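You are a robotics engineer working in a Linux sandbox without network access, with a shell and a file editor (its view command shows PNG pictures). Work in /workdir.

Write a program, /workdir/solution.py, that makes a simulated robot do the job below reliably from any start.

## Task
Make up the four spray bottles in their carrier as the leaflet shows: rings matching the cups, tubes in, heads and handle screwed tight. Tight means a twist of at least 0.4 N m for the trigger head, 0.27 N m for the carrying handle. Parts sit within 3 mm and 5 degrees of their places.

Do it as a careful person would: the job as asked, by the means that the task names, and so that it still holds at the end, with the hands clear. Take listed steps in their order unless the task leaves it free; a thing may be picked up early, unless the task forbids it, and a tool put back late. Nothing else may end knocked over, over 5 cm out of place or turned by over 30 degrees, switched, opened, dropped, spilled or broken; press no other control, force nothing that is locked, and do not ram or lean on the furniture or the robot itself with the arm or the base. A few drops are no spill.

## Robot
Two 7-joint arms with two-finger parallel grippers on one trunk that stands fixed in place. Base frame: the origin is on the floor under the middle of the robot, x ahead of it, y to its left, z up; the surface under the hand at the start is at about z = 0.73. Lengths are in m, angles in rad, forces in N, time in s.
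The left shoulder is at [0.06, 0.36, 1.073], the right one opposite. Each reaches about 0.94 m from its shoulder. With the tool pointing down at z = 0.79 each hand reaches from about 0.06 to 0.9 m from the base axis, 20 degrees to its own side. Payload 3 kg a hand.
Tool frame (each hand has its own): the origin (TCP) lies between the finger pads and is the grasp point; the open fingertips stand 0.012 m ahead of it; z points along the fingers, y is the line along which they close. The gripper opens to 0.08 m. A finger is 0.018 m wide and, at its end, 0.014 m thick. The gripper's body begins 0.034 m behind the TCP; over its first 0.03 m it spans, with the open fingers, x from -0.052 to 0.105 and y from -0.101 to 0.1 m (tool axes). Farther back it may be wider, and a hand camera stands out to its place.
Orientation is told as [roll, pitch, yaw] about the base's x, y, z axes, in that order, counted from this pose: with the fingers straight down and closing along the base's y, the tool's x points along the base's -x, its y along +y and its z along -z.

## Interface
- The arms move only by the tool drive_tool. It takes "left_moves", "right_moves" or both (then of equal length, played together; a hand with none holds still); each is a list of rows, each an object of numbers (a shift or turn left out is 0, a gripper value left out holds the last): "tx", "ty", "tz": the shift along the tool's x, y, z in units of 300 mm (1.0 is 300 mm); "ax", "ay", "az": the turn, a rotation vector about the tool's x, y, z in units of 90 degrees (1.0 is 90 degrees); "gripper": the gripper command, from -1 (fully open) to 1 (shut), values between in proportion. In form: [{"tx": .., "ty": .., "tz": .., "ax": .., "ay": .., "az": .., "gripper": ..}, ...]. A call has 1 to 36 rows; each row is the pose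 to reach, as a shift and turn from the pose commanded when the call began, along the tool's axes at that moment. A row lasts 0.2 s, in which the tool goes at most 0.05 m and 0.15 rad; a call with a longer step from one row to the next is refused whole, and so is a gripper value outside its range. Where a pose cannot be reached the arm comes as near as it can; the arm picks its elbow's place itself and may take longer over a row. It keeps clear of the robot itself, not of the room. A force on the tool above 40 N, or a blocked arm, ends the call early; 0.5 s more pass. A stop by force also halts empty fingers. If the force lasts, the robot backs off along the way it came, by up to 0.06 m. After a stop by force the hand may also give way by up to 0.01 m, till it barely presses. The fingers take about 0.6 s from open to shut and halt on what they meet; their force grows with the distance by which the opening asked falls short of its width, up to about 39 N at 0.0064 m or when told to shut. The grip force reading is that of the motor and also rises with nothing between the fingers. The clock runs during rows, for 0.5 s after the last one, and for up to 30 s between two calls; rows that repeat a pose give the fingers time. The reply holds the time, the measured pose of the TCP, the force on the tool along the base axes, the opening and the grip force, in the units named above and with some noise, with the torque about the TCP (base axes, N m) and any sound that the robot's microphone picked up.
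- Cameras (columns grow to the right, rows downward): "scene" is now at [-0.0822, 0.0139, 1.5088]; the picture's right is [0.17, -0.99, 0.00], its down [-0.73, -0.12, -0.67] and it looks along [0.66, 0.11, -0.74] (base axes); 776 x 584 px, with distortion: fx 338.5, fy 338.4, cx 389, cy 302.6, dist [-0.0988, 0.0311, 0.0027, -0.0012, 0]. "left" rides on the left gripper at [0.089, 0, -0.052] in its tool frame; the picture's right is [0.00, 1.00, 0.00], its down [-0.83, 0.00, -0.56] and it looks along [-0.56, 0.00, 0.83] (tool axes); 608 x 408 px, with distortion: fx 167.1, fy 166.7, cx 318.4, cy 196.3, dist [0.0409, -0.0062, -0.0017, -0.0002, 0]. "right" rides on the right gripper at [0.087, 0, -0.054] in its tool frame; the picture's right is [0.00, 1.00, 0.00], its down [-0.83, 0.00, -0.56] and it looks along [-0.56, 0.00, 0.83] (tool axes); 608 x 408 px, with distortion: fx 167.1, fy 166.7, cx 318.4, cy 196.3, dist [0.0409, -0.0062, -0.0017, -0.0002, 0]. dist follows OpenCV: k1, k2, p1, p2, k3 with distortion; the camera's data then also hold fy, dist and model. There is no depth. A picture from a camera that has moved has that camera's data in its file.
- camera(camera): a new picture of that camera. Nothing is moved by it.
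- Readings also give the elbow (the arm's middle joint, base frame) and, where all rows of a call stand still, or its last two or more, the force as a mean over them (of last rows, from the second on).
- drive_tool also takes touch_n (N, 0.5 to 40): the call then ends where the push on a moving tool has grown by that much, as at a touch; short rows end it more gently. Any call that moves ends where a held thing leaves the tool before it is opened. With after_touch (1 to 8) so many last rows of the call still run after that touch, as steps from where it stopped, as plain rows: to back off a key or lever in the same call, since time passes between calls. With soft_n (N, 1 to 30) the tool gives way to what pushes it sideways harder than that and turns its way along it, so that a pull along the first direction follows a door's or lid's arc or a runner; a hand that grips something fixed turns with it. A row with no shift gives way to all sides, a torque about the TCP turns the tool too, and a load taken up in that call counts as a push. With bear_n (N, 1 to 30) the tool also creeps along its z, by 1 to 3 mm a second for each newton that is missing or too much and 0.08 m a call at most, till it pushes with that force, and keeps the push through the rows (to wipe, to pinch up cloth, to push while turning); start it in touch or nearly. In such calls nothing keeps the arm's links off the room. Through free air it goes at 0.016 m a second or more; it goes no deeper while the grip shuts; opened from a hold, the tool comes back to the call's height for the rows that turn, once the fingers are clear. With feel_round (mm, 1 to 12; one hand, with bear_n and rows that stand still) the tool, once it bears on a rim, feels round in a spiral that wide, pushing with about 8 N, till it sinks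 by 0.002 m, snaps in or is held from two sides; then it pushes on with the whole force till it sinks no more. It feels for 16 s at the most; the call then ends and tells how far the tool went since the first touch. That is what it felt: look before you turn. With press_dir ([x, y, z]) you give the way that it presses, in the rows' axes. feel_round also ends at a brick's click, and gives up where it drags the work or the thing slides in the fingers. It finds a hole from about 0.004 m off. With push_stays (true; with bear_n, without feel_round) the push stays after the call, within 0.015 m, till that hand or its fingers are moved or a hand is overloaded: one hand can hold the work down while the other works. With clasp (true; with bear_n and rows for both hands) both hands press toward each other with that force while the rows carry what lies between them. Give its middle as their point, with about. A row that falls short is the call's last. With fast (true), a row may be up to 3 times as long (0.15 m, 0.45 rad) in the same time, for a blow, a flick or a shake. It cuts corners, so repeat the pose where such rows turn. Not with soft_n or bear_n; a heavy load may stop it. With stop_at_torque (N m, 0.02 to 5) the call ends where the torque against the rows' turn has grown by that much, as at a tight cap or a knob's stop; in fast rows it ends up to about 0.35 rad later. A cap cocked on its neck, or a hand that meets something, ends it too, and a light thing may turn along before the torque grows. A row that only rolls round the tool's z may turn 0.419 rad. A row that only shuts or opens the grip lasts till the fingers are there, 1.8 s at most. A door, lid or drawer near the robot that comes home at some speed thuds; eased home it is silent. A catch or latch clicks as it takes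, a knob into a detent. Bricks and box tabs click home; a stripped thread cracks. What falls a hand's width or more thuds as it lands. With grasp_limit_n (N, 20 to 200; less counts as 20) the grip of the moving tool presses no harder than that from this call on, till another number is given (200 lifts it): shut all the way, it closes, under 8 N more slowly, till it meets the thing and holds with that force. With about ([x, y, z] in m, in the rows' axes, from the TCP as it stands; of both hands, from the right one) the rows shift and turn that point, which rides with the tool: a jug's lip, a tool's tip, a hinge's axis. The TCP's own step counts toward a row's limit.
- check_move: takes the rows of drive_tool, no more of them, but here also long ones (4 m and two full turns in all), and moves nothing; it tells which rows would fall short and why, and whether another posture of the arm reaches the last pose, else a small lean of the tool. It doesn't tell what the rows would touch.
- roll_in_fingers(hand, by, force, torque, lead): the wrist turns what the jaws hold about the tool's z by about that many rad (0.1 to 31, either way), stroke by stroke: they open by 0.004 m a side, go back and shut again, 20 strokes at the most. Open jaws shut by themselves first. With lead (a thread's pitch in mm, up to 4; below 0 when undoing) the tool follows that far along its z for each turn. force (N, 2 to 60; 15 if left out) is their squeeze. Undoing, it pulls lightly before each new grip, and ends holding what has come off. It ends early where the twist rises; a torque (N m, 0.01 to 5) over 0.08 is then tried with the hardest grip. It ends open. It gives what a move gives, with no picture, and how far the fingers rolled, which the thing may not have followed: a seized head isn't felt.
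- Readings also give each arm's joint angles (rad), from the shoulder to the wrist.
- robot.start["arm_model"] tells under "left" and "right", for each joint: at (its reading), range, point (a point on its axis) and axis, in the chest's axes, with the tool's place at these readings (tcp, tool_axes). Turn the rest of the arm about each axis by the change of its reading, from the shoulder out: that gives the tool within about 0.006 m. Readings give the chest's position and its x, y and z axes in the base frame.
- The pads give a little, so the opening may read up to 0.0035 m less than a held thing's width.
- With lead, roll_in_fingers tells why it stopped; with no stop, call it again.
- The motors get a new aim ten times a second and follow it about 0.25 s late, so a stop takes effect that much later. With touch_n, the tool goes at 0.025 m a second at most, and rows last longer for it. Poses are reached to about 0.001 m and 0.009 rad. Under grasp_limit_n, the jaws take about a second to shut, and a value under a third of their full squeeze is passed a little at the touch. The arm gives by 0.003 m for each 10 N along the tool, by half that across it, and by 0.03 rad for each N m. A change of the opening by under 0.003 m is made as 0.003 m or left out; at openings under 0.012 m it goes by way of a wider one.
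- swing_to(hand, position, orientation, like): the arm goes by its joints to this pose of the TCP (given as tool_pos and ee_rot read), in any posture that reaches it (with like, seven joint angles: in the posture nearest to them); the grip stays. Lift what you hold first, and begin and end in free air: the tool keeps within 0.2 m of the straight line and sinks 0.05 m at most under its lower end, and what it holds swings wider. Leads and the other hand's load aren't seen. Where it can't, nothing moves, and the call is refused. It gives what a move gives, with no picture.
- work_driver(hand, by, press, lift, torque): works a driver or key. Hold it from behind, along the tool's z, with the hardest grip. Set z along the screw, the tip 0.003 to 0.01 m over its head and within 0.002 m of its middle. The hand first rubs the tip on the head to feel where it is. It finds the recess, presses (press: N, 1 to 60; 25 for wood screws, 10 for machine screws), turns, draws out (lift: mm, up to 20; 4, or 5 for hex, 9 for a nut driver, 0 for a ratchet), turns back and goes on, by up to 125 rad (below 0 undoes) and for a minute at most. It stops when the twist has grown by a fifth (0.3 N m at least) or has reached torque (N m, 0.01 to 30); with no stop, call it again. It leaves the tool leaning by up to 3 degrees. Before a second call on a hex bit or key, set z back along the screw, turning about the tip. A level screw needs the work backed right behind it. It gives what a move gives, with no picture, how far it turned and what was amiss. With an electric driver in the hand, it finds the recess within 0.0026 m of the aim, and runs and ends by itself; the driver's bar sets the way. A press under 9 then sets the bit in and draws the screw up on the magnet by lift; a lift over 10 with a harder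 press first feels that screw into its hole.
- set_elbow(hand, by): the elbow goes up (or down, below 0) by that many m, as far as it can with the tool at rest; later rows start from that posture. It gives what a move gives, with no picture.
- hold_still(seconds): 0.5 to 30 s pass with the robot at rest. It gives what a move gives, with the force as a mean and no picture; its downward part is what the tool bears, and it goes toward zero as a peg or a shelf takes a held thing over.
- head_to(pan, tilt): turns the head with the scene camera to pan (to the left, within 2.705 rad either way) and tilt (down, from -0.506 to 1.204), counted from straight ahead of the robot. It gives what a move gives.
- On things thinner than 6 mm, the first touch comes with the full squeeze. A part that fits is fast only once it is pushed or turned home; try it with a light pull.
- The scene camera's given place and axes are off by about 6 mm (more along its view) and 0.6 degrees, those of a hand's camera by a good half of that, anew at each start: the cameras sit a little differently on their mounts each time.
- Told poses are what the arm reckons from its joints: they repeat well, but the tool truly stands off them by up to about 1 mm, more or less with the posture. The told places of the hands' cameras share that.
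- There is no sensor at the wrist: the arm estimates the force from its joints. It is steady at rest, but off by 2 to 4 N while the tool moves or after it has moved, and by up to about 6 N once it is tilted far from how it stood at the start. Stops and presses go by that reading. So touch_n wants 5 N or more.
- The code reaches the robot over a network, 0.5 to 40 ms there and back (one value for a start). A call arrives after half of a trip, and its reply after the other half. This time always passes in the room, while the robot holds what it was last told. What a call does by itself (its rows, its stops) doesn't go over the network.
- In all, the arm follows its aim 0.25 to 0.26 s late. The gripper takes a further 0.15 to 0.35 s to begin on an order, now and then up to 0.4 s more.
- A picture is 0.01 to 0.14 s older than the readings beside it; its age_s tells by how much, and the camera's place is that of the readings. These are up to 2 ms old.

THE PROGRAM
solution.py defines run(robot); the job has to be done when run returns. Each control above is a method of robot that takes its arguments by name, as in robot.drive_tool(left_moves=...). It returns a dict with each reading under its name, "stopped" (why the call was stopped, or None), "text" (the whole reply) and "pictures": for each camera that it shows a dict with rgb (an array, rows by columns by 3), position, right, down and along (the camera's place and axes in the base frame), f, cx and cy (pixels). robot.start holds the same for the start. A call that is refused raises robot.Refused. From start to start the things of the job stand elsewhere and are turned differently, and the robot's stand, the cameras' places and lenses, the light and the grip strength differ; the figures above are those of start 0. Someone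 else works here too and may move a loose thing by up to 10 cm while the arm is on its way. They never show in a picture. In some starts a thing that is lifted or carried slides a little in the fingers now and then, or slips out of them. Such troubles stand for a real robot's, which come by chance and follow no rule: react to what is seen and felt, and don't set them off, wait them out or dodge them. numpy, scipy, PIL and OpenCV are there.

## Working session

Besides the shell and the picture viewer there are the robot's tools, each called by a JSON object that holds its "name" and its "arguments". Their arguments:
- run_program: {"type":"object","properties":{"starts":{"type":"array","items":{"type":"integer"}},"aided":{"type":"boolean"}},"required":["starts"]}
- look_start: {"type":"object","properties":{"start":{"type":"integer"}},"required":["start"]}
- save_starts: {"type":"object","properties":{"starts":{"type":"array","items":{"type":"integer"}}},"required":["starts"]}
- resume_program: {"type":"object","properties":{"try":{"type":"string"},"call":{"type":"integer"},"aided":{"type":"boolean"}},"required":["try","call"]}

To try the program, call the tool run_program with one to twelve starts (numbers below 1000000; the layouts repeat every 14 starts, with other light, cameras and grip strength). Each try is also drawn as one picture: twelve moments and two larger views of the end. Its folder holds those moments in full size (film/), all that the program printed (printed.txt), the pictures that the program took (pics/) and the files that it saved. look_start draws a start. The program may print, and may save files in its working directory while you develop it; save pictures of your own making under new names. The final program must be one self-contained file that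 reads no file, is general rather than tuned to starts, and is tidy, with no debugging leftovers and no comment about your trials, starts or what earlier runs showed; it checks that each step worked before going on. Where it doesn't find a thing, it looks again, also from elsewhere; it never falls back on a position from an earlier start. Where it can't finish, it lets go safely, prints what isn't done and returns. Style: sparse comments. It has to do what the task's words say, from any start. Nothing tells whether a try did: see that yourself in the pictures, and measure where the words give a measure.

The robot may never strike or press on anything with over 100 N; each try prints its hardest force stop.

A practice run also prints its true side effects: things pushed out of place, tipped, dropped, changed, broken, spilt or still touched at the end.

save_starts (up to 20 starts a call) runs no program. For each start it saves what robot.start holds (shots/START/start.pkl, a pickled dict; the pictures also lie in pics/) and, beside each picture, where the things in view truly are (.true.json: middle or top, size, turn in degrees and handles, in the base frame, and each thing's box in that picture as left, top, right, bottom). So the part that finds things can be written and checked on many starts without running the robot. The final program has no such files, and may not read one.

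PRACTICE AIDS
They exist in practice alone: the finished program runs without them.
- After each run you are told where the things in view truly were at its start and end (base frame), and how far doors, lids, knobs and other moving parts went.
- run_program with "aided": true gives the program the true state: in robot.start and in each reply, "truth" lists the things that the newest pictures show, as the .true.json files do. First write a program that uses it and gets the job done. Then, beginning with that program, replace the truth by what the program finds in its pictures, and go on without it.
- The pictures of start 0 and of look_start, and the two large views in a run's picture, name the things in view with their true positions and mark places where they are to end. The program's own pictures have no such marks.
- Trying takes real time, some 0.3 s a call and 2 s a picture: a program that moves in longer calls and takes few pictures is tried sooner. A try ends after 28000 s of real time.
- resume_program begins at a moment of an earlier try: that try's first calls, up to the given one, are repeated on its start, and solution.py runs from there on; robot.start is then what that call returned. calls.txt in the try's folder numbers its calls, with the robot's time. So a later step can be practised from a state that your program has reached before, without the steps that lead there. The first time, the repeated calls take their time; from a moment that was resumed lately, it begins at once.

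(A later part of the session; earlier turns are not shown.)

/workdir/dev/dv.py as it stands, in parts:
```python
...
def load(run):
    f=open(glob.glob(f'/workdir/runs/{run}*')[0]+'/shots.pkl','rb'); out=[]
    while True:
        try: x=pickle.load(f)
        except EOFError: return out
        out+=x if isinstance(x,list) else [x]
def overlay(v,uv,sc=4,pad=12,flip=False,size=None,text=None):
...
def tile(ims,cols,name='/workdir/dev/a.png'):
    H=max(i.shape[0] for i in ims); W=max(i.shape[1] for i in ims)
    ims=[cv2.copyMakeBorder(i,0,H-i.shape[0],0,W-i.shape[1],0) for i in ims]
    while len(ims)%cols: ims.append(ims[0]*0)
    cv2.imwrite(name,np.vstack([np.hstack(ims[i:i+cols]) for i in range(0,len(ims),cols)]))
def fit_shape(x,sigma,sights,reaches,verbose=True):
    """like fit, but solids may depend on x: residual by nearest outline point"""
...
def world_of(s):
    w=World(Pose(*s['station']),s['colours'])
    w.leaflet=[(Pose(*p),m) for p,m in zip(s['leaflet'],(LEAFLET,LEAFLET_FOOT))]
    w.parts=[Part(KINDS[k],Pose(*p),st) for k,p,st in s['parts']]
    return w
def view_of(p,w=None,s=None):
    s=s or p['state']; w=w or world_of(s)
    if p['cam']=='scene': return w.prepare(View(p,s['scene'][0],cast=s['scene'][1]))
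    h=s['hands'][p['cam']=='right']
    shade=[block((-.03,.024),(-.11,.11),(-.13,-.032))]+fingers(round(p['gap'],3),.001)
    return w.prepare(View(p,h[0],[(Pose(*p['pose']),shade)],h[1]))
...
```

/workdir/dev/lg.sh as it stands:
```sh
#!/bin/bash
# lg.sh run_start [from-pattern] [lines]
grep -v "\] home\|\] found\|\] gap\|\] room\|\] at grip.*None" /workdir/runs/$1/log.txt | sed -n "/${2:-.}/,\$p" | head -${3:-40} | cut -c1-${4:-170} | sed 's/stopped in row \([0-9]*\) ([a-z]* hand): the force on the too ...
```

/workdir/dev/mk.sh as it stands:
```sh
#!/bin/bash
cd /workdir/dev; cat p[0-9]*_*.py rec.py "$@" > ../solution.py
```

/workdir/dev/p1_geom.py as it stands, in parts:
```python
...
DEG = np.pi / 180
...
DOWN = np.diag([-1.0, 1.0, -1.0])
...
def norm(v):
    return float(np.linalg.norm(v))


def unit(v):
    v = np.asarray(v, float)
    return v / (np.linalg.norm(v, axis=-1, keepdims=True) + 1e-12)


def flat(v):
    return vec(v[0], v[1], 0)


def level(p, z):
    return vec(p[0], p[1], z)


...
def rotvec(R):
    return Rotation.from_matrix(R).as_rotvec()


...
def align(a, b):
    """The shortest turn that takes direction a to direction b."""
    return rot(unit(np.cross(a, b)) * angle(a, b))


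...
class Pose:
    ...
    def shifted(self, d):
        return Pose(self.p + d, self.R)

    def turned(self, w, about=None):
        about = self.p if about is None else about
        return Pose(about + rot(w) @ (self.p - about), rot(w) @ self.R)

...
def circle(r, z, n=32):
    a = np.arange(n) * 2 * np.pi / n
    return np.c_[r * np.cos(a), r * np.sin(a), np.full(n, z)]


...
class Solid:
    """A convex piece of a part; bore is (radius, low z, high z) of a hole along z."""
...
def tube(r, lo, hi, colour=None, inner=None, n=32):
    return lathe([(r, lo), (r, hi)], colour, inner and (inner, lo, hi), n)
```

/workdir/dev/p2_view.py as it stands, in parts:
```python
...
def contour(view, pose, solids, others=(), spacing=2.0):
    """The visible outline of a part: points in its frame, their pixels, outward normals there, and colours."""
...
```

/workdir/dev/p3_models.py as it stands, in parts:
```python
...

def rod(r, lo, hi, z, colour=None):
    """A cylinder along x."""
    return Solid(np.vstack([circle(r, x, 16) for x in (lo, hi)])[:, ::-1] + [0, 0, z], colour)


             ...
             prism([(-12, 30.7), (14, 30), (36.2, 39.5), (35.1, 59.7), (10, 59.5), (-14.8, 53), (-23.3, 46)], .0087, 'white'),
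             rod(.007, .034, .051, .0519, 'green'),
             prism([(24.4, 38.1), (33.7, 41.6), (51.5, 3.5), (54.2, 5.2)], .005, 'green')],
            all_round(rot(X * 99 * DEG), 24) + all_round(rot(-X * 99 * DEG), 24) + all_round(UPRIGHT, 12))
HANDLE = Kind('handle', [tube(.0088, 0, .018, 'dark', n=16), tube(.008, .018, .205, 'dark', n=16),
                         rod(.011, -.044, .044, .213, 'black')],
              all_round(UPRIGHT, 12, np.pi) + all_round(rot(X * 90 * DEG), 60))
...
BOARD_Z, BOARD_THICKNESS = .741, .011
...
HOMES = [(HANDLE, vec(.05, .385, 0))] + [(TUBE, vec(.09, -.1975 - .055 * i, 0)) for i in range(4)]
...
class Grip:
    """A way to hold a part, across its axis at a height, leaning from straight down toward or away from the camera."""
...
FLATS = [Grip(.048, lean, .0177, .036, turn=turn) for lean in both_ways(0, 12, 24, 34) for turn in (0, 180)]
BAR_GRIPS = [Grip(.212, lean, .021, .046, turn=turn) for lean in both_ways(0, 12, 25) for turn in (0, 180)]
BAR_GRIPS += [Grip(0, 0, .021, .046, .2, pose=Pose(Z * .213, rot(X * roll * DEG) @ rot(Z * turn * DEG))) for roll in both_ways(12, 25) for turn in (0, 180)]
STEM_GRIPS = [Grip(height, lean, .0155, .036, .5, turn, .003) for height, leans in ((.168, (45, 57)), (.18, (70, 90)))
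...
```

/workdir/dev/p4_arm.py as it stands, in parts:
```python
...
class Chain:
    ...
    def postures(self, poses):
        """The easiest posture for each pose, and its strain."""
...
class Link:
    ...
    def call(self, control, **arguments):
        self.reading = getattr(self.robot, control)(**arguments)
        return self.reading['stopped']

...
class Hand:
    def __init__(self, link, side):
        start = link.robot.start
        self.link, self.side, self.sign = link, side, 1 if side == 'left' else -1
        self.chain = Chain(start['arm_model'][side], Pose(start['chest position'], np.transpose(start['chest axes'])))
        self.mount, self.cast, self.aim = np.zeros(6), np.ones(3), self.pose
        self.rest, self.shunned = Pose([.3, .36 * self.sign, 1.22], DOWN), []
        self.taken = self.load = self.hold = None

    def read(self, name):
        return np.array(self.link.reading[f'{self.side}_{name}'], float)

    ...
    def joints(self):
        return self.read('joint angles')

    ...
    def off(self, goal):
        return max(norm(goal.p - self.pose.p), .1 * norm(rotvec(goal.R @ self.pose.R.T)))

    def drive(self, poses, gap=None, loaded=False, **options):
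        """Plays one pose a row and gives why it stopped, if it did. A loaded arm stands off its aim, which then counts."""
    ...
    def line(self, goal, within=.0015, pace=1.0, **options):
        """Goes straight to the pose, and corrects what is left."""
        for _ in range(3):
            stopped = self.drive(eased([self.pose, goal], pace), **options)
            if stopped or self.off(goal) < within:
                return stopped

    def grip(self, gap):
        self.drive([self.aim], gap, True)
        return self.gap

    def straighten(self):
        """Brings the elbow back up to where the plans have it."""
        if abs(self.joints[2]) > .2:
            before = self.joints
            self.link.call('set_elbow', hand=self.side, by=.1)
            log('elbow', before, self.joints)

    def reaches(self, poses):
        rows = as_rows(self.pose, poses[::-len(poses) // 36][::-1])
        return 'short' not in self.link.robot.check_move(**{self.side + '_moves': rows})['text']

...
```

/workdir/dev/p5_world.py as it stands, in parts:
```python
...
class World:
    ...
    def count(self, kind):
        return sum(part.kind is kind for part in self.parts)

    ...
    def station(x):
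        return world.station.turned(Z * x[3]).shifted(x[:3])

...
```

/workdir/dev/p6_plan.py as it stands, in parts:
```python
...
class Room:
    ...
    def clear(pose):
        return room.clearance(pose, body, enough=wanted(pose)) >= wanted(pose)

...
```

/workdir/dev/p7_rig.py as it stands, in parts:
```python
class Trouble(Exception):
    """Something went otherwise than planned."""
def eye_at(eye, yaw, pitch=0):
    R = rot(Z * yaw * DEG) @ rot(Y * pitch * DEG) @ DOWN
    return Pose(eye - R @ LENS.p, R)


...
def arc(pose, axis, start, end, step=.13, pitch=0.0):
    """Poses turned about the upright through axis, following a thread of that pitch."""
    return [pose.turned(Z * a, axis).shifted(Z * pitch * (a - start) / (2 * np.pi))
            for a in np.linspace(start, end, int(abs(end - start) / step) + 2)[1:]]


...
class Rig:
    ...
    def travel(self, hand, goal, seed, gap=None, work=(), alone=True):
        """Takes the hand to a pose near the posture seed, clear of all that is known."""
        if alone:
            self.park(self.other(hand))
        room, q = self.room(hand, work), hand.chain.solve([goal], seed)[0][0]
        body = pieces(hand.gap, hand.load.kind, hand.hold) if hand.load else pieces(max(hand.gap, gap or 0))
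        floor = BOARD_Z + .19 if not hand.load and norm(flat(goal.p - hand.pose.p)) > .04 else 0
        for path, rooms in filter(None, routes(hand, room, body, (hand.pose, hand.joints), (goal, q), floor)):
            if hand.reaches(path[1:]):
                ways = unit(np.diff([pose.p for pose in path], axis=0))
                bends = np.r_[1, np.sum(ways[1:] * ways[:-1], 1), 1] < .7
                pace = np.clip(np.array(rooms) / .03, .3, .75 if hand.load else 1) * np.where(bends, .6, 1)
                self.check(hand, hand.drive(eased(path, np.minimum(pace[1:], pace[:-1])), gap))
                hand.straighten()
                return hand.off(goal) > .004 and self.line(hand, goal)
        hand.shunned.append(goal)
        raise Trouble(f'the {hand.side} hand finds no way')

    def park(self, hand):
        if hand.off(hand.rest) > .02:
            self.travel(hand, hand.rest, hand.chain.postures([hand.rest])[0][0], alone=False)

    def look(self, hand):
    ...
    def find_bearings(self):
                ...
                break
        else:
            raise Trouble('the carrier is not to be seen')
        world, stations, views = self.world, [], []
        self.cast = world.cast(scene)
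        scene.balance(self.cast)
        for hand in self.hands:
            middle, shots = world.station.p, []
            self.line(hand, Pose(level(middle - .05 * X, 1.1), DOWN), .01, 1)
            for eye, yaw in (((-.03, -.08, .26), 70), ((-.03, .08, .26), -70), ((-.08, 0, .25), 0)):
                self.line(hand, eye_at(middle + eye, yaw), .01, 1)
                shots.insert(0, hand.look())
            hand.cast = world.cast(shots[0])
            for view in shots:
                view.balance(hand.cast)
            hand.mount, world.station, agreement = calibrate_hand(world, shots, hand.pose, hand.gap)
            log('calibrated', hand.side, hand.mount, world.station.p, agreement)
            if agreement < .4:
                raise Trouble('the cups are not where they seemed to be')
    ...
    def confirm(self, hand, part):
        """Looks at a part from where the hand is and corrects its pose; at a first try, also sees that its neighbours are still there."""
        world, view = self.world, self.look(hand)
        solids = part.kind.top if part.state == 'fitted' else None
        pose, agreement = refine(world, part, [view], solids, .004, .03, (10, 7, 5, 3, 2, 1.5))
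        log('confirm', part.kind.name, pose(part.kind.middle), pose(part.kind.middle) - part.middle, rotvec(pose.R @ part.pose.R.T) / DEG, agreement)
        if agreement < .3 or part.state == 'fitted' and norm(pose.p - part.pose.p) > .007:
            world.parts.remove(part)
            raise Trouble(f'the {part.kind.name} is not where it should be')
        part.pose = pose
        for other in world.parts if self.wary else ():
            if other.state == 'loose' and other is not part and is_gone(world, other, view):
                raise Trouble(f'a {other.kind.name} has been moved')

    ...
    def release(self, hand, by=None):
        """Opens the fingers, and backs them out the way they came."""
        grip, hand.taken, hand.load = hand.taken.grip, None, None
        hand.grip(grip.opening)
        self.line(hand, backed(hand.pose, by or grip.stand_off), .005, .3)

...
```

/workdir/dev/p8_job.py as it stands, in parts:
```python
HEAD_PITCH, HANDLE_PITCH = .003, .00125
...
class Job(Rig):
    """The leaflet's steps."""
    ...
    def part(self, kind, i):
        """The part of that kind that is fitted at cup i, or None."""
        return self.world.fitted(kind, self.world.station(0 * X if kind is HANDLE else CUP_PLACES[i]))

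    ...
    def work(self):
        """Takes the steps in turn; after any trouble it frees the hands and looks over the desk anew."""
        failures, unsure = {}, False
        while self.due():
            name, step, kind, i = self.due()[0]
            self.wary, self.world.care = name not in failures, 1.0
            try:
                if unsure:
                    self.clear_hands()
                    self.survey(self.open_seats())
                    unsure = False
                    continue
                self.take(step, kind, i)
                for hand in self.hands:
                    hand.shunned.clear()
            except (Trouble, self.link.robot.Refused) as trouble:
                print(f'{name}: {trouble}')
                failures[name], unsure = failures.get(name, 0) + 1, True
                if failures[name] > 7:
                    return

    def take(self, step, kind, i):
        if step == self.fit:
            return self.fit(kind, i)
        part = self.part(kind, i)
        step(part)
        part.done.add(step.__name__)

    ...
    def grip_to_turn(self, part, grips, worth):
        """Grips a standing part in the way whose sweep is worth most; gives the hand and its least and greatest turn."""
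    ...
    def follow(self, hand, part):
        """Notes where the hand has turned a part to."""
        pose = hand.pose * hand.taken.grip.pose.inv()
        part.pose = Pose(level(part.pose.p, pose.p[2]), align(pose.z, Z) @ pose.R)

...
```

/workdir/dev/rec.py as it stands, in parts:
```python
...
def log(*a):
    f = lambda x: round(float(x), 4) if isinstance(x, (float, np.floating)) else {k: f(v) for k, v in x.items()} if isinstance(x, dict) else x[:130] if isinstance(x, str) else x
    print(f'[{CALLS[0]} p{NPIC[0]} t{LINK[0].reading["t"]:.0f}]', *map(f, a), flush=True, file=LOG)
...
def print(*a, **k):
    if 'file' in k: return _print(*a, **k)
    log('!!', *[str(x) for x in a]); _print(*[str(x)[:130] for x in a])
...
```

View /workdir/dev/a.png

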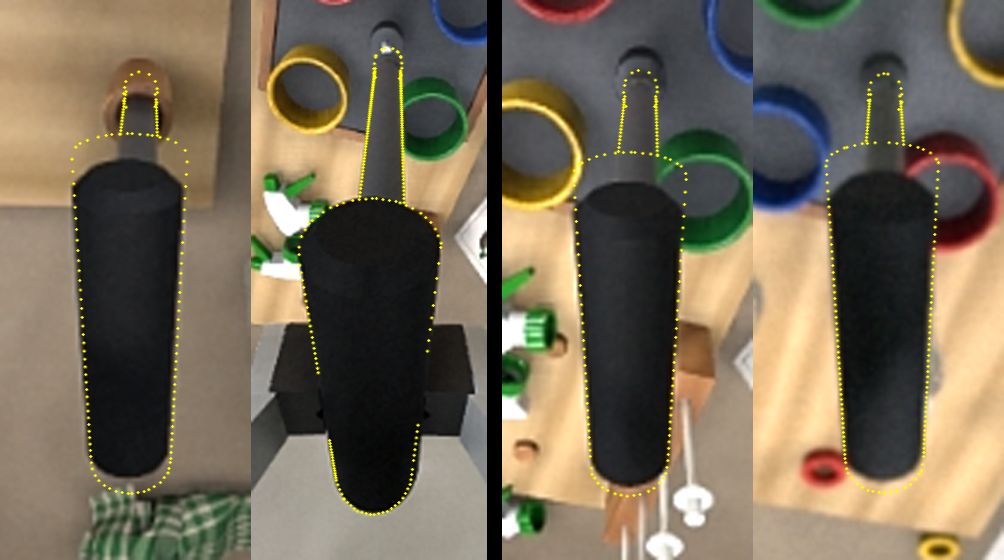

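```bash
cd /workdir/dev; cat > y19.py <<'E'
from dv import *
sh=load('022_start8')
def model(L,r,c,re,h,rs,rn,hn):
    bar=Solid(np.vstack([circle(rr,x,16) for rr,x in ((re,-L),(r,-L+c),(r,L-c),(re,L))])[:,::-1]+[0,0,h],'black')
    return [tube(rn,0,hn,'dark',n=16),tube(rs,hn,.205,'dark',n=16),bar]
G=[]
w=world_of(sh[14]['state']); home=w.station*Pose(HOMES[0][1]); hp=next(q for q in w.parts if q.kind is HANDLE).pose
G.append((Pose(home.p,hp.R),[view_of(sh[i],w,sh[14]['state']) for i in range(7,16)]))
w=world_of(sh[19]['state']); hp=next(q for q in w.parts if q.kind is HANDLE).pose
G.append((Pose(level(w.station.p,BOARD_Z+.035),align(hp.z,Z)@hp.R),[view_of(sh[i]) for i in (18,19)]))
p=sh[17]; hp=Pose(*p['pose'])*Pose(*sh[14]['state']['hands'][0][3]) if sh[14]['state']['hands'][0][3] else Pose(*p['pose'])*Pose(*sh[16]['state']['hands'][0][3])
G.append((hp.shifted(hp.R[:,0]*0),[view_of(p)]))
def sights(x):
    m=model(*x[:8]); out=[]
    for k,(pose,views) in enumerate(G[:2]):
        y=x[8+6*k:14+6*k]; q=pose.turned(y[3:]).shifted(y[:3])
        out+=[(v,q,m,[]) for v in views]
    return out
x0=[.039,.011,.003,.009,.213,.008,.0088,.018]+[0]*12
sg=[.003,.001,.001,.001,.002,.0005,.0005,.002]+[.002,.002,.0003,.005,.005,.05]+[.002,.002,.001,.01,.01,.05]
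x,s,r,_=fit_shape(x0,sg,sights,(6,4,3,2,1.5,1.5))
print(x[:8],s[:8]); print(x[8:14],x[14:])
ims=[]
for v,q,m,_ in sights(x):
    uv=contour(v,q,m)[1]
    if len(uv)>40: ims.append(overlay(v,uv,size=400,pad=15))
tile(ims,8)
E
python y19.py
```

```text
6 776 med 0.207 in 0.93
4 772 med 0.165 in 0.94
3 765 med 0.163 in 0.96
2 767 med 0.146 in 0.96
1.5 764 med 0.135 in 0.97
1.5 760 med 0.145 in 0.96
[0.0397 0.0109 0.0028 0.008  0.2153 0.0076 0.0088 0.0181] [0.0003 0.     0.0003 0.0005 0.0003 0.0001 0.0005 0.002 ]
[ 0.      0.0004  0.0001  0.0043 -0.0017 -0.0036] [ 0.0003 -0.0007 -0.0001 -0.003  -0.0011 -0.    ]
```

View /workdir/dev/a.png

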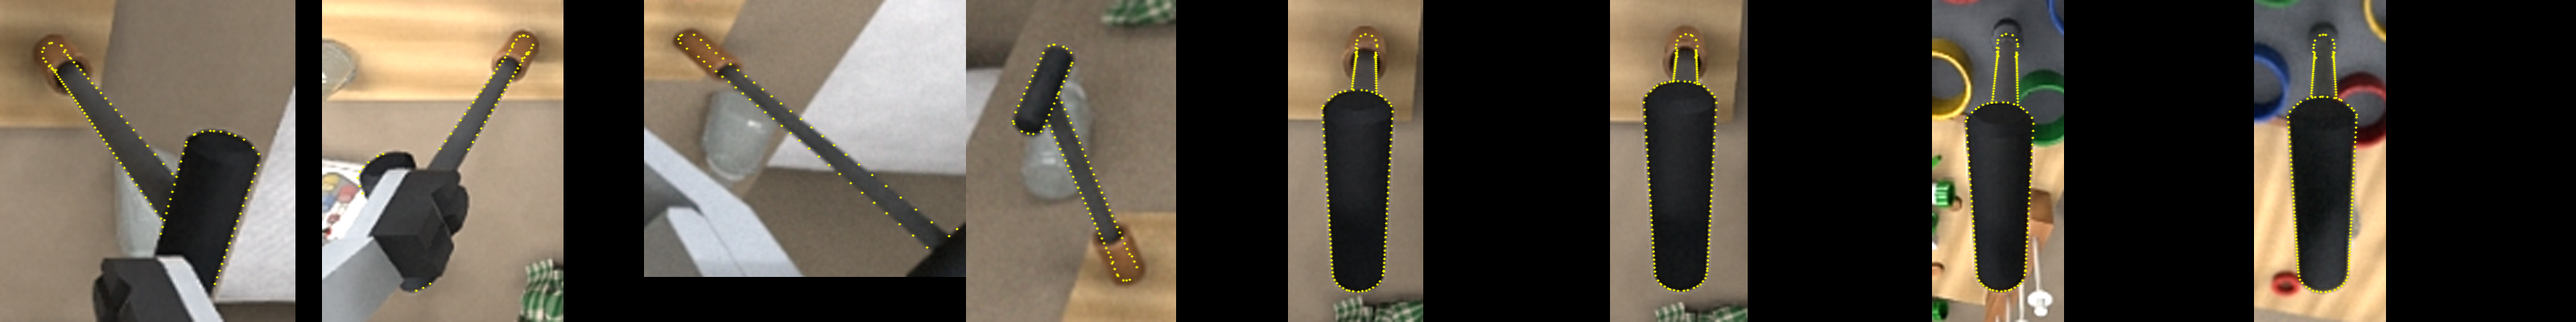

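```bash
cd /workdir/dev; python - <<'E'
import re
def sub(f,a,b,n=1):
    s=open(f).read(); assert s.count(a)>=1,(f,a); open(f,'w').write(s.replace(a,b) if n==0 else s.replace(a,b,n))
sub('p3_models.py','''def rod(r, lo, hi, z, colour=None):
    """A cylinder along x."""
    return Solid(np.vstack([circle(r, x, 16) for x in (lo, hi)])[:, ::-1] + [0, 0, z], colour)
''','''def rod(profile, z, colour=None):
    """A turned piece along x."""
    return Solid(np.vstack([circle(r, x, 16) for r, x in profile])[:, ::-1] + [0, 0, z], colour)
''')
sub('p3_models.py',"rod(.007, .034, .051, .0519, 'green')","rod([(.007, .034), (.007, .051)], .0519, 'green')")
sub('p3_models.py',"""tube(.008, .018, .205, 'dark', n=16),
                         rod(.011, -.044, .044, .213, 'black')],""","""tube(.0076, .018, .207, 'dark', n=16),
                         rod([(.008, -.04), (.011, -.037), (.011, .037), (.008, .04)], .215, 'black')],""")
sub('p3_models.py',"Grip(.212, lean, .021","Grip(.214, lean, .021")
sub('p3_models.py',"Pose(Z * .213,","Pose(Z * .215,")
sub('p4_arm.py','''        """Brings the elbow back up to where the plans have it."""
        if abs(self.joints[2]) > .2:
            before = self.joints
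            self.link.call('set_elbow', hand=self.side, by=.1)
            log('elbow', before, self.joints)
''','''        """At the rest pose, brings the elbow back up to where the plans have it."""
        if abs(self.joints[2]) > .1:
            before = self.joints
            self.link.call('swing_to', hand=self.side, position=self.rest.p.tolist(), orientation=[0, 0, 0], like=self.rest_joints.tolist())
            self.aim = self.pose
            log('elbow', before, self.joints)

    def nearer(self, pose):
        """The pose, drawn in to where the arm surely reaches."""
        out = flat(pose.p - self.chain.shoulder)
        return pose.shifted(-unit(out) * max(0, norm(out) - .72))
''')
sub('p4_arm.py','''        self.taken = self.load = self.hold = None
''','''        self.rest_joints = self.chain.postures([self.rest])[0][0]
        self.taken = self.load = self.hold = None
''')
sub('p7_rig.py','''                hand.straighten()
                return hand.off(goal)''','''                return hand.off(goal)''')
sub('p7_rig.py','''            self.travel(hand, hand.rest, hand.chain.postures([hand.rest])[0][0], alone=False)
''','''            self.travel(hand, hand.rest, hand.rest_joints, alone=False)
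            hand.straighten()
''')
sub('p7_rig.py','''            self.line(hand, Pose(level(middle - .05 * X, 1.1), DOWN), .01, 1)
            for eye''','''            above = hand.nearer(Pose(level(middle - .05 * X, 1.1), DOWN))
            self.line(hand, above, .01, 1)
            for eye''')
sub('p7_rig.py',"self.line(hand, eye_at(middle + eye, yaw), .01, 1)","self.line(hand, hand.nearer(eye_at(middle + eye, yaw)), .01, 1)")
sub('p7_rig.py',"            self.line(hand, Pose(level(middle - .05 * X, 1.1), DOWN), .01, 1)\n            self.line(hand, hand.rest","            self.line(hand, above, .01, 1)\n            self.line(hand, hand.rest")
sub('p7_rig.py','''            world.parts.remove(part)
            raise Trouble(f'the {part.kind.name} is not where it should be')
        part.pose = pose
''','''            if not part.done:
                world.parts.remove(part)
            raise Trouble(f'the {part.kind.name} is not where it should be')
        on_stud = part.kind is HANDLE and part.state == 'fitted'
        part.pose = Pose(level(world.station.p, pose.p[2]), align(pose.z, Z) @ pose.R) if on_stud else pose
''')
sub('p8_job.py','''                self.take(step, kind, i)
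                for hand in self.hands:
                    hand.shunned.clear()
''','''                self.take(step, kind, i)
                for hand in self.hands:
                    hand.shunned.clear()
                    if abs(hand.joints[2]) > .25:
                        self.park(hand)
''')
E
cat > x2.py <<'E'
_due = Job.due
Job.due = lambda self: [s for s in _due(self) if s[2] is HANDLE]
def tq(self, hand, s, n):
    out=[]
    for _ in range(n):
        self.link.call('hold_still', seconds=s); out.append(hand.read('torque')[2])
    return np.array(out)
def screw_handle(self, handle):
    turned = 0
    while turned < 9 * 2 * np.pi:
        hand, low, high = self.grip_to_turn(handle, BAR_GRIPS, lambda low, high: -low)
        handle.done.add('begun')
        if not turned: log('noise', tq(self,hand,.5,8), tq(self,hand,3,8))
        start, zero = hand.pose, tq(self,hand,1,3).mean()
        pressed = start.shifted(-Z * .003)
        stopped = hand.drive([pressed] * 2 + arc(pressed, handle.pose.p, 0, low, .06, HANDLE_PITCH), stop_at_torque=.35)
        twist = tq(self,hand,1,3).mean() - zero
        turned -= low
        log('handle', turned / DEG, start.p, hand.pose.p, rotvec(hand.pose.R @ start.R.T) / DEG, hand.read('ft_force'), zero, twist, stopped)
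        if stopped:
            s = hand.pose
            for k in range(1, 12):
                hand.drive([s.turned(-Z * 2 * DEG * k, handle.pose.p)], loaded=True)
                twist = tq(self,hand,1,4).mean() - zero
                log('more', k * 2, rotvec(hand.pose.R @ s.R.T)[2] / DEG, twist, hand.gap, hand.read('ft_force'), self.link.reading.get('sound'))
                if twist > 1.1: break
            hand.grip(hand.taken.grip.opening)
            log('open', tq(self,hand,1,4).mean() - zero, rotvec(hand.pose.R @ s.R.T)[2] / DEG)
        self.follow(hand, handle)
        self.release(hand, .035)
        if twist > .5:
            self.confirm(hand, handle)
            return
Job.screw_handle = screw_handle
E
./mk.sh x2.py
```

```text
(no output)
```

{"name": "run_program", "arguments": {"starts": [8,3], "aided": true}}

```text
start 8: the program ran to its end; ended at 791 s after 461 calls; force stops 0; side effects: none; picture: runs/023_start8/film.png
truly, at the start (base frame, m): clear bottle middle [0.44, 0.152, 0.816], turned 85.0 degrees; red neck ring middle [0.45, 0.358, 0.747], turned 167.0 degrees; dip tube middle [0.581, -0.193, 0.818], turned -90.0 degrees; clear bottle middle [0.274, 0.249, 0.816], turned 17.0 degrees; blue neck ring middle [0.412, 0.237, 0.747], turned 160.0 degrees; dip tube middle [0.58, -0.247, 0.818], turned -90.0 degrees; clear bottle middle [0.56, 0.19, 0.816], turned -90.0 degrees; yellow neck ring middle [0.303, 0.463, 0.736], turned 104.0 degrees; dip tube middle [0.58, -0.302, 0.818], turned -90.0 degrees; clear bottle middle [0.709, 0.496, 0.757], turned -80.0 degrees; green neck ring middle [0.326, 0.018, 0.747], turned 100.0 degrees; dip tube middle [0.58, -0.357, 0.818], turned -90.0 degrees; trigger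 head middle [0.476, -0.45, 0.744], turned -54.0 degrees; trigger head middle [0.308, -0.356, 0.754], turned -76.0 degrees; trigger head middle [0.442, -0.184, 0.754], turned -70.0 degrees; trigger head middle [0.435, -0.268, 0.754], turned -1.0 degrees
truly, at the end (base frame, m): clear bottle middle [0.44, 0.152, 0.816], turned 85.0 degrees; red neck ring middle [0.45, 0.358, 0.747], turned 167.0 degrees; dip tube middle [0.581, -0.193, 0.818], turned -90.0 degrees; clear bottle middle [0.274, 0.249, 0.816], turned 17.0 degrees; blue neck ring middle [0.412, 0.237, 0.747], turned 160.0 degrees; dip tube middle [0.58, -0.247, 0.818], turned -90.0 degrees; clear bottle middle [0.56, 0.19, 0.816], turned -90.0 degrees; yellow neck ring middle [0.303, 0.463, 0.736], turned 104.0 degrees; dip tube middle [0.58, -0.302, 0.818], turned -90.0 degrees; clear bottle middle [0.709, 0.496, 0.757], turned -80.0 degrees; green neck ring middle [0.326, 0.018, 0.747], turned 100.0 degrees; dip tube middle [0.58, -0.357, 0.818], turned -90.0 degrees; trigger head middle [0.476, -0.451, 0.744], turned -53.0 degrees; trigger head middle [0.308, -0.356, 0.754], turned -76.0 degrees; trigger head middle [0.442, -0.184, 0.754], turned -70.0 degrees; trigger head middle [0.435, -0.268, 0.754], turned -1.0 degrees
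done

start 3: the program ran to its end; ended at 890 s after 512 calls; force stops 1, the hardest at 40 N; side effects: none; picture: runs/023_start3/film.png
truly, at the start (base frame, m): clear bottle middle [0.523, 0.058, 0.816], turned -59.0 degrees; red neck ring middle [0.737, 0.156, 0.747], turned -134.0 degrees; dip tube middle [0.831, -0.243, 0.818], turned -90.0 degrees; clear bottle middle [0.763, 0.281, 0.816], turned 81.0 degrees; blue neck ring middle [0.512, 0.237, 0.744], turned 27.0 degrees; dip tube middle [0.83, -0.297, 0.818], turned -90.0 degrees; clear bottle middle [0.824, 0.1, 0.816], turned -123.0 degrees; yellow neck ring middle [0.666, 0.357, 0.747], turned -58.0 degrees; dip tube middle [0.83, -0.352, 0.818], turned -90.0 degrees; clear bottle middle [0.906, 0.245, 0.805], turned 5.0 degrees; green neck ring middle [0.663, 0.282, 0.747], turned 43.0 degrees; dip tube middle [0.83, -0.408, 0.818], turned -90.0 degrees; trigger head middle [0.552, -0.095, 0.754], turned -93.0 degrees; trigger head middle [0.662, -0.45, 0.754], turned -117.0 degrees; trigger head middle [0.538, -0.425, 0.754], turned 0.0 degrees; trigger head middle [0.753, -0.333, 0.754], turned 34.0 degrees
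truly, at the end (base frame, m): clear bottle middle [0.523, 0.058, 0.816], turned -59.0 degrees; red neck ring middle [0.737, 0.156, 0.747], turned -134.0 degrees; dip tube middle [0.831, -0.243, 0.818], turned -90.0 degrees; clear bottle middle [0.763, 0.281, 0.816], turned 81.0 degrees; blue neck ring middle [0.511, 0.237, 0.744], turned 28.0 degrees; dip tube middle [0.83, -0.297, 0.818], turned -90.0 degrees; clear bottle middle [0.824, 0.1, 0.816], turned -123.0 degrees; yellow neck ring middle [0.666, 0.357, 0.747], turned -58.0 degrees; dip tube middle [0.83, -0.352, 0.818], turned -90.0 degrees; clear bottle middle [0.906, 0.245, 0.805], turned 5.0 degrees; green neck ring middle [0.663, 0.282, 0.747], turned 43.0 degrees; dip tube middle [0.83, -0.407, 0.818], turned -90.0 degrees; trigger head middle [0.553, -0.095, 0.754], turned -93.0 degrees; trigger head middle [0.662, -0.45, 0.754], turned -117.0 degrees; trigger head middle [0.538, -0.425, 0.754], turned 0.0 degrees; trigger head middle [0.753, -0.333, 0.754], turned 34.0 degrees
fit: handle: the handle is not where it should be
screw handle: handle: the right hand was stopped: stopped in row 12 (right hand): the force on the tool passed its limit at 40 N (
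the hands are not clear: the right hand was stopped: stopped in row 2 (right hand): the arm was blocked; the commanded pose is now the measured one
done
```

```bash
cd /workdir/dev; ./lg.sh 023_start8 "elbow" 90 230 | grep -v "turn grip\|stands"
```

```text
[25 p7 t45] elbow [ 0.244 -1.028 -0.138 2.499 -0.115 1.658 0.161] [ 0. -1.012 0. 2.494 0.002 1.655 0. ]
[37 p10 t56] elbow [-0.283 -1.03 0.154 2.491 0.131 1.676 -0.192] [-0.009 -1.007 0.005 2.491 0.005 1.66 -0.007]
[49 p14 t65] === step 0 fit handle 0 cpu 15 wall 93
[49 p14 t65] pick handle left [0.5392 0.3897 0.854 ] 0 0.021 0.0412 1.0
[52 p15 t77] confirm handle [0.5392 0.3899 0.8541] [-0. 0.0002 0.0002] [-0.0574 -0.0378 -0.1669] 0.9845
[59 p16 t90] hold handle [-0.0014 0.0001 0.0001] [-0.0764 -0.1694 -0.0485] 0.8821
[59 p16 t90] marks [-0.0006 -0. -0.0001] 0.8143
[62 p16 t95] insert 0.0001 [ 0.0007 -0.0005 0.0001] [ 0.7 -0.1 1.1] touch 13
[65 p17 t98] confirm handle [0.4901 0.0043 0.889 ] [ 0.0003 0.0001 -0. ] [ 0.0859 -0.2574 -0.0826] 0.651
[67 p17 t102] === step 1 screw_handle handle 0 cpu 17 wall 140
[70 p18 t107] confirm handle [0.489 0.005 0.8887] [-0.001 0.0002 -0.0003] [0.0308 0.2891 0.2148] 0.7857
[89 p18 t147] noise [-0.14 -0.14 -0.14 -0.14 -0.14 -0.14 -0.14 -0.15] [-0.15 -0.15 -0.14 -0.16 -0.15 -0.15 -0.15 -0.16]
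[97 p18 t169] handle 180.0 [0.49 0.005 0.9897] [0.4903 0.0048 0.9891] [ 0.1568 -0.2369 -179.6791] [-0.2 -3. 3. ] -0.15 -0.0567 None
[102 p19 t181] confirm handle [0.49 0.0051 0.888 ] [ 0.0001 0.0004 -0.0001] [0.0344 0.0257 0.0294] 0.7075
[113 p19 t211] handle 360.0 [0.4901 0.0053 0.9882] [0.4906 0.0042 0.9876] [ -0. 0. 179.9767] [-0.3 0. 5.1] -0.2267 0.0167 None
[118 p20 t223] confirm handle [0.4897 0.0053 0.8869] [-0.0002 0.0005 0.0003] [ 0.0749 0.2927 -0.14 ] 0.756
[129 p20 t250] handle 540.0 [0.4897 0.0052 0.9878] [0.4908 0.0045 0.9869] [ 0. -0. -179.7942] [ 0.9 -0.2 4.3] -0.2267 0.06 None
[134 p21 t262] confirm handle [0.4898 0.0056 0.8862] [-0.0002 0.0008 0.0003] [ 0.1236 0.0603 -0.1035] 0.7143
[145 p21 t288] handle 720.0 [0.4905 0.005 0.9882] [0.4904 0.0046 0.9877] [ 0.1456 -0.0896 -146.3904] [ 1.3 -2. -2.2] -0.0867 -0.2633 stopped in row 10 (right hand): the torque grew by the amount asked; the commanded pose is 
[150 p21 t295] more 2 -2.0059 -0.1958 0.0209 [-0.2 -0.8 -0.4] None
[155 p21 t301] more 4 -4.011 -0.4733 0.0209 [ 0.3 0.1 -0.9] None
[160 p21 t308] more 6 -6.0163 -0.1983 0.0209 [ 0.3 -0.9 -1.3] None
[165 p21 t315] more 8 -8.0217 -0.1233 0.0209 [ 0.9 -1.4 -1.8] None
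[170 p21 t321] more 10 -10.027 -0.2883 0.0209 [-0.7 -0.7 -2.2] None
[175 p21 t328] more 12 -12.147 -0.0858 0.0209 [ 0.6 -0.4 -1.7] None
[180 p21 t335] more 14 -13.9232 -0.1958 0.0209 [-0.4 -0.6 -0.7] None
[185 p21 t342] more 16 -15.8139 -0.1033 0.0209 [ 0. -0.7 -0.8] None
[190 p21 t348] more 18 -17.9339 -0.3083 0.0209 [ 0.2 -1.4 -0.7] None
[195 p21 t355] more 20 -20.1105 -0.2408 0.0209 [ 0.1 -1.7 -1.1] None
[200 p21 t362] more 22 -21.944 -0.0208 0.0209 [ 0. -0.9 -1.7] None
[205 p21 t369] open -0.0558 -21.944
[210 p22 t380] confirm handle [0.4892 0.0049 0.8864] [-0.0007 0.0001 -0.0002] [-0.0798 0.3149 0.2703] 0.744
[220 p22 t398] handle 910.0 [0.49 0.0046 0.9873] [0.49 0.0047 0.9871] [ 0. -0. -32.2575] [ 0. -1.3 -1. ] -0.26 0.0933 stopped in row 12 (right hand): the torque grew by the amount asked; the commanded pose is now th
[225 p22 t405] more 2 -1.6043 0.2525 0.0207 [ 0.3 -0.9 0.3] None
[230 p22 t412] more 4 -3.8388 -0.08 0.0207 [ 0.6 -1.9 0.1] None
[235 p22 t418] more 6 -5.5577 -0.03 0.0207 [-0.1 0.2 -1.9] None
[240 p22 t425] more 8 -7.9641 -0.06 0.0207 [ 1. -1.5 -0.2] None
[245 p22 t432] more 10 -9.683 0.06 0.0207 [ 0.8 -2. -0.7] None
[250 p22 t438] more 12 -11.7456 0.105 0.0207 [ 0.1 -0.8 -1.5] None
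[255 p22 t445] more 14 -13.8083 0.0425 0.0207 [ 0.4 -1.2 -0.4] None
[260 p22 t452] more 16 -15.5845 0.1375 0.0207 [ 0.9 -2.9 0.2] None
[265 p22 t459] more 18 -17.7617 0.09 0.0207 [-0.2 -1.2 -1.5] None
[270 p22 t465] more 20 -19.767 0.0975 0.0207 [-0.6 -1. -0.3] None
[275 p22 t472] more 22 -21.7724 -0.0025 0.0207 [ 0. -2.5 -1.4] None
[280 p22 t479] open -0.01 -21.7724
[285 p22 t487] elbow [ 0.215 -1.019 -0.12 2.491 -0.101 1.665 0.143] [ 0.002 -1.007 -0.002 2.491 -0.002 1.658 -0.002]
[288 p23 t490] confirm handle [0.4909 0.0049 0.8863] [0.001 0.0001 0.0003] [-0.1514 -0.3209 -0.1581] 0.7251
[300 p23 t525] handle 1210.0 [0.49 0.0053 0.9868] [0.4903 0.0049 0.9857] [-0.0599 -0.0028 59.7022] [1. 1. 6.2] 0.3067 -0.1367 None
[306 p23 t544] elbow [-2.154 1.229 2.684 2.45 -0.454 1.857 0.689] [ 0. -1.005 -0.002 2.489 0.002 1.662 -0.002]
[309 p24 t548] confirm handle [0.4898 0.005 0.8848] [-0.0001 0.0002 0.0001] [0.1221 0.2016 0.2115] 0.744
[320 p24 t575] handle 1400.0 [0.4901 0.0047 0.9856] [0.4904 0.0046 0.9849] [ -0.1601 0.3016 170.1215] [ 1.9 -3.8 4.4] -0.2 0.0833 None
[325 p25 t586] confirm handle [0.4897 0.0052 0.884 ] [-0.0002 0.0004 0.0001] [ 0.0207 0.2142 -0.0648] 0.6735
[336 p25 t617] handle 1580.0 [0.4904 0.0049 0.9845] [0.4899 0.0048 0.9837] [ 0.1379 -0.1934 -154.412 ] [-0.3 -0.3 -0.6] -0.2633 0.0933 stopped in row 13 (right hand): the torque grew by the amount asked; the commanded pose is 
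[341 p25 t624] more 2 -2.0054 -0.0017 0.0207 [ 0.5 -0.6 -1.3] None
[346 p25 t630] more 4 -3.8961 0.2908 0.0207 [-0.1 -0.9 -1. ] None
[351 p25 t637] more 6 -5.9018 0.0683 0.0207 [ 1.7 -0.7 -1.5] None
[356 p25 t644] more 8 -7.7922 0.1408 0.0207 [-0.6 -1.3 -2.4] None
[361 p25 t651] more 10 -9.683 0.1558 0.0207 [ 0.3 -0.9 0.2] None
[366 p25 t657] more 12 -11.8029 0.2508 0.0207 [-0.9 -2.2 -1.8] None
[371 p25 t664] more 14 -13.4645 0.1383 0.0207 [-1.3 -1.6 -0.4] None
[376 p25 t671] more 16 -15.699 0.1858 0.0207 [-0.4 -2.1 -0.5] None
[381 p25 t678] more 18 -17.5898 0.3508 0.0207 [ 0.6 -1.7 -2.4] None
[386 p25 t684] more 20 -19.5379 0.1808 0.0207 [-0.3 -2. -0.8] None
[391 p25 t691] more 22 -21.314 0.3633 0.0207 [ 0.5 -0.7 -0.9] None
[396 p25 t698] open 0.0658 -21.7724
[401 p26 t709] confirm handle [0.4891 0.0054 0.883 ] [-0.0008 0.0006 0.0004] [-0.0012 0.2968 1.0015] 0.7176
[411 p26 t725] handle 1770.0 [0.4904 0.0042 0.9837] [0.4903 0.0042 0.9836] [-0.0765 -0.1028 -1.7188] [ 1.5 -1.9 -1.1] -0.2333 -0.0833 stopped in row 5 (right hand): the torque grew by the amount asked; the commanded pose is now th
[416 p26 t732] more 2 -1.6043 0.3558 0.0207 [ 1.1 -0.3 -0.4] None
[421 p26 t738] more 4 -3.2086 0.5233 0.0207 [ 0.6 -2.3 -1.3] None
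[426 p26 t745] more 6 -5.0993 0.4783 0.0207 [ 0.2 -2.7 0.3] None
[431 p26 t752] more 8 -6.9901 0.5658 0.0207 [ 0.6 -2.6 -1.1] None
[436 p26 t758] more 10 -9.11 0.5608 0.0207 [ 1.2 -2.4 0. ] None
[441 p26 t765] more 12 -11.0008 0.4908 0.0207 [ 1.2 -0.7 -0.2] None
[446 p26 t772] more 14 -12.8343 0.8108 0.0207 [ 1.4 -2. -0.5] None
[451 p26 t778] more 16 -14.3812 1.1533 0.0213 [ 1.5 -0.5 -1.2] None
[456 p26 t785] open 0.1183 -15.9282
```

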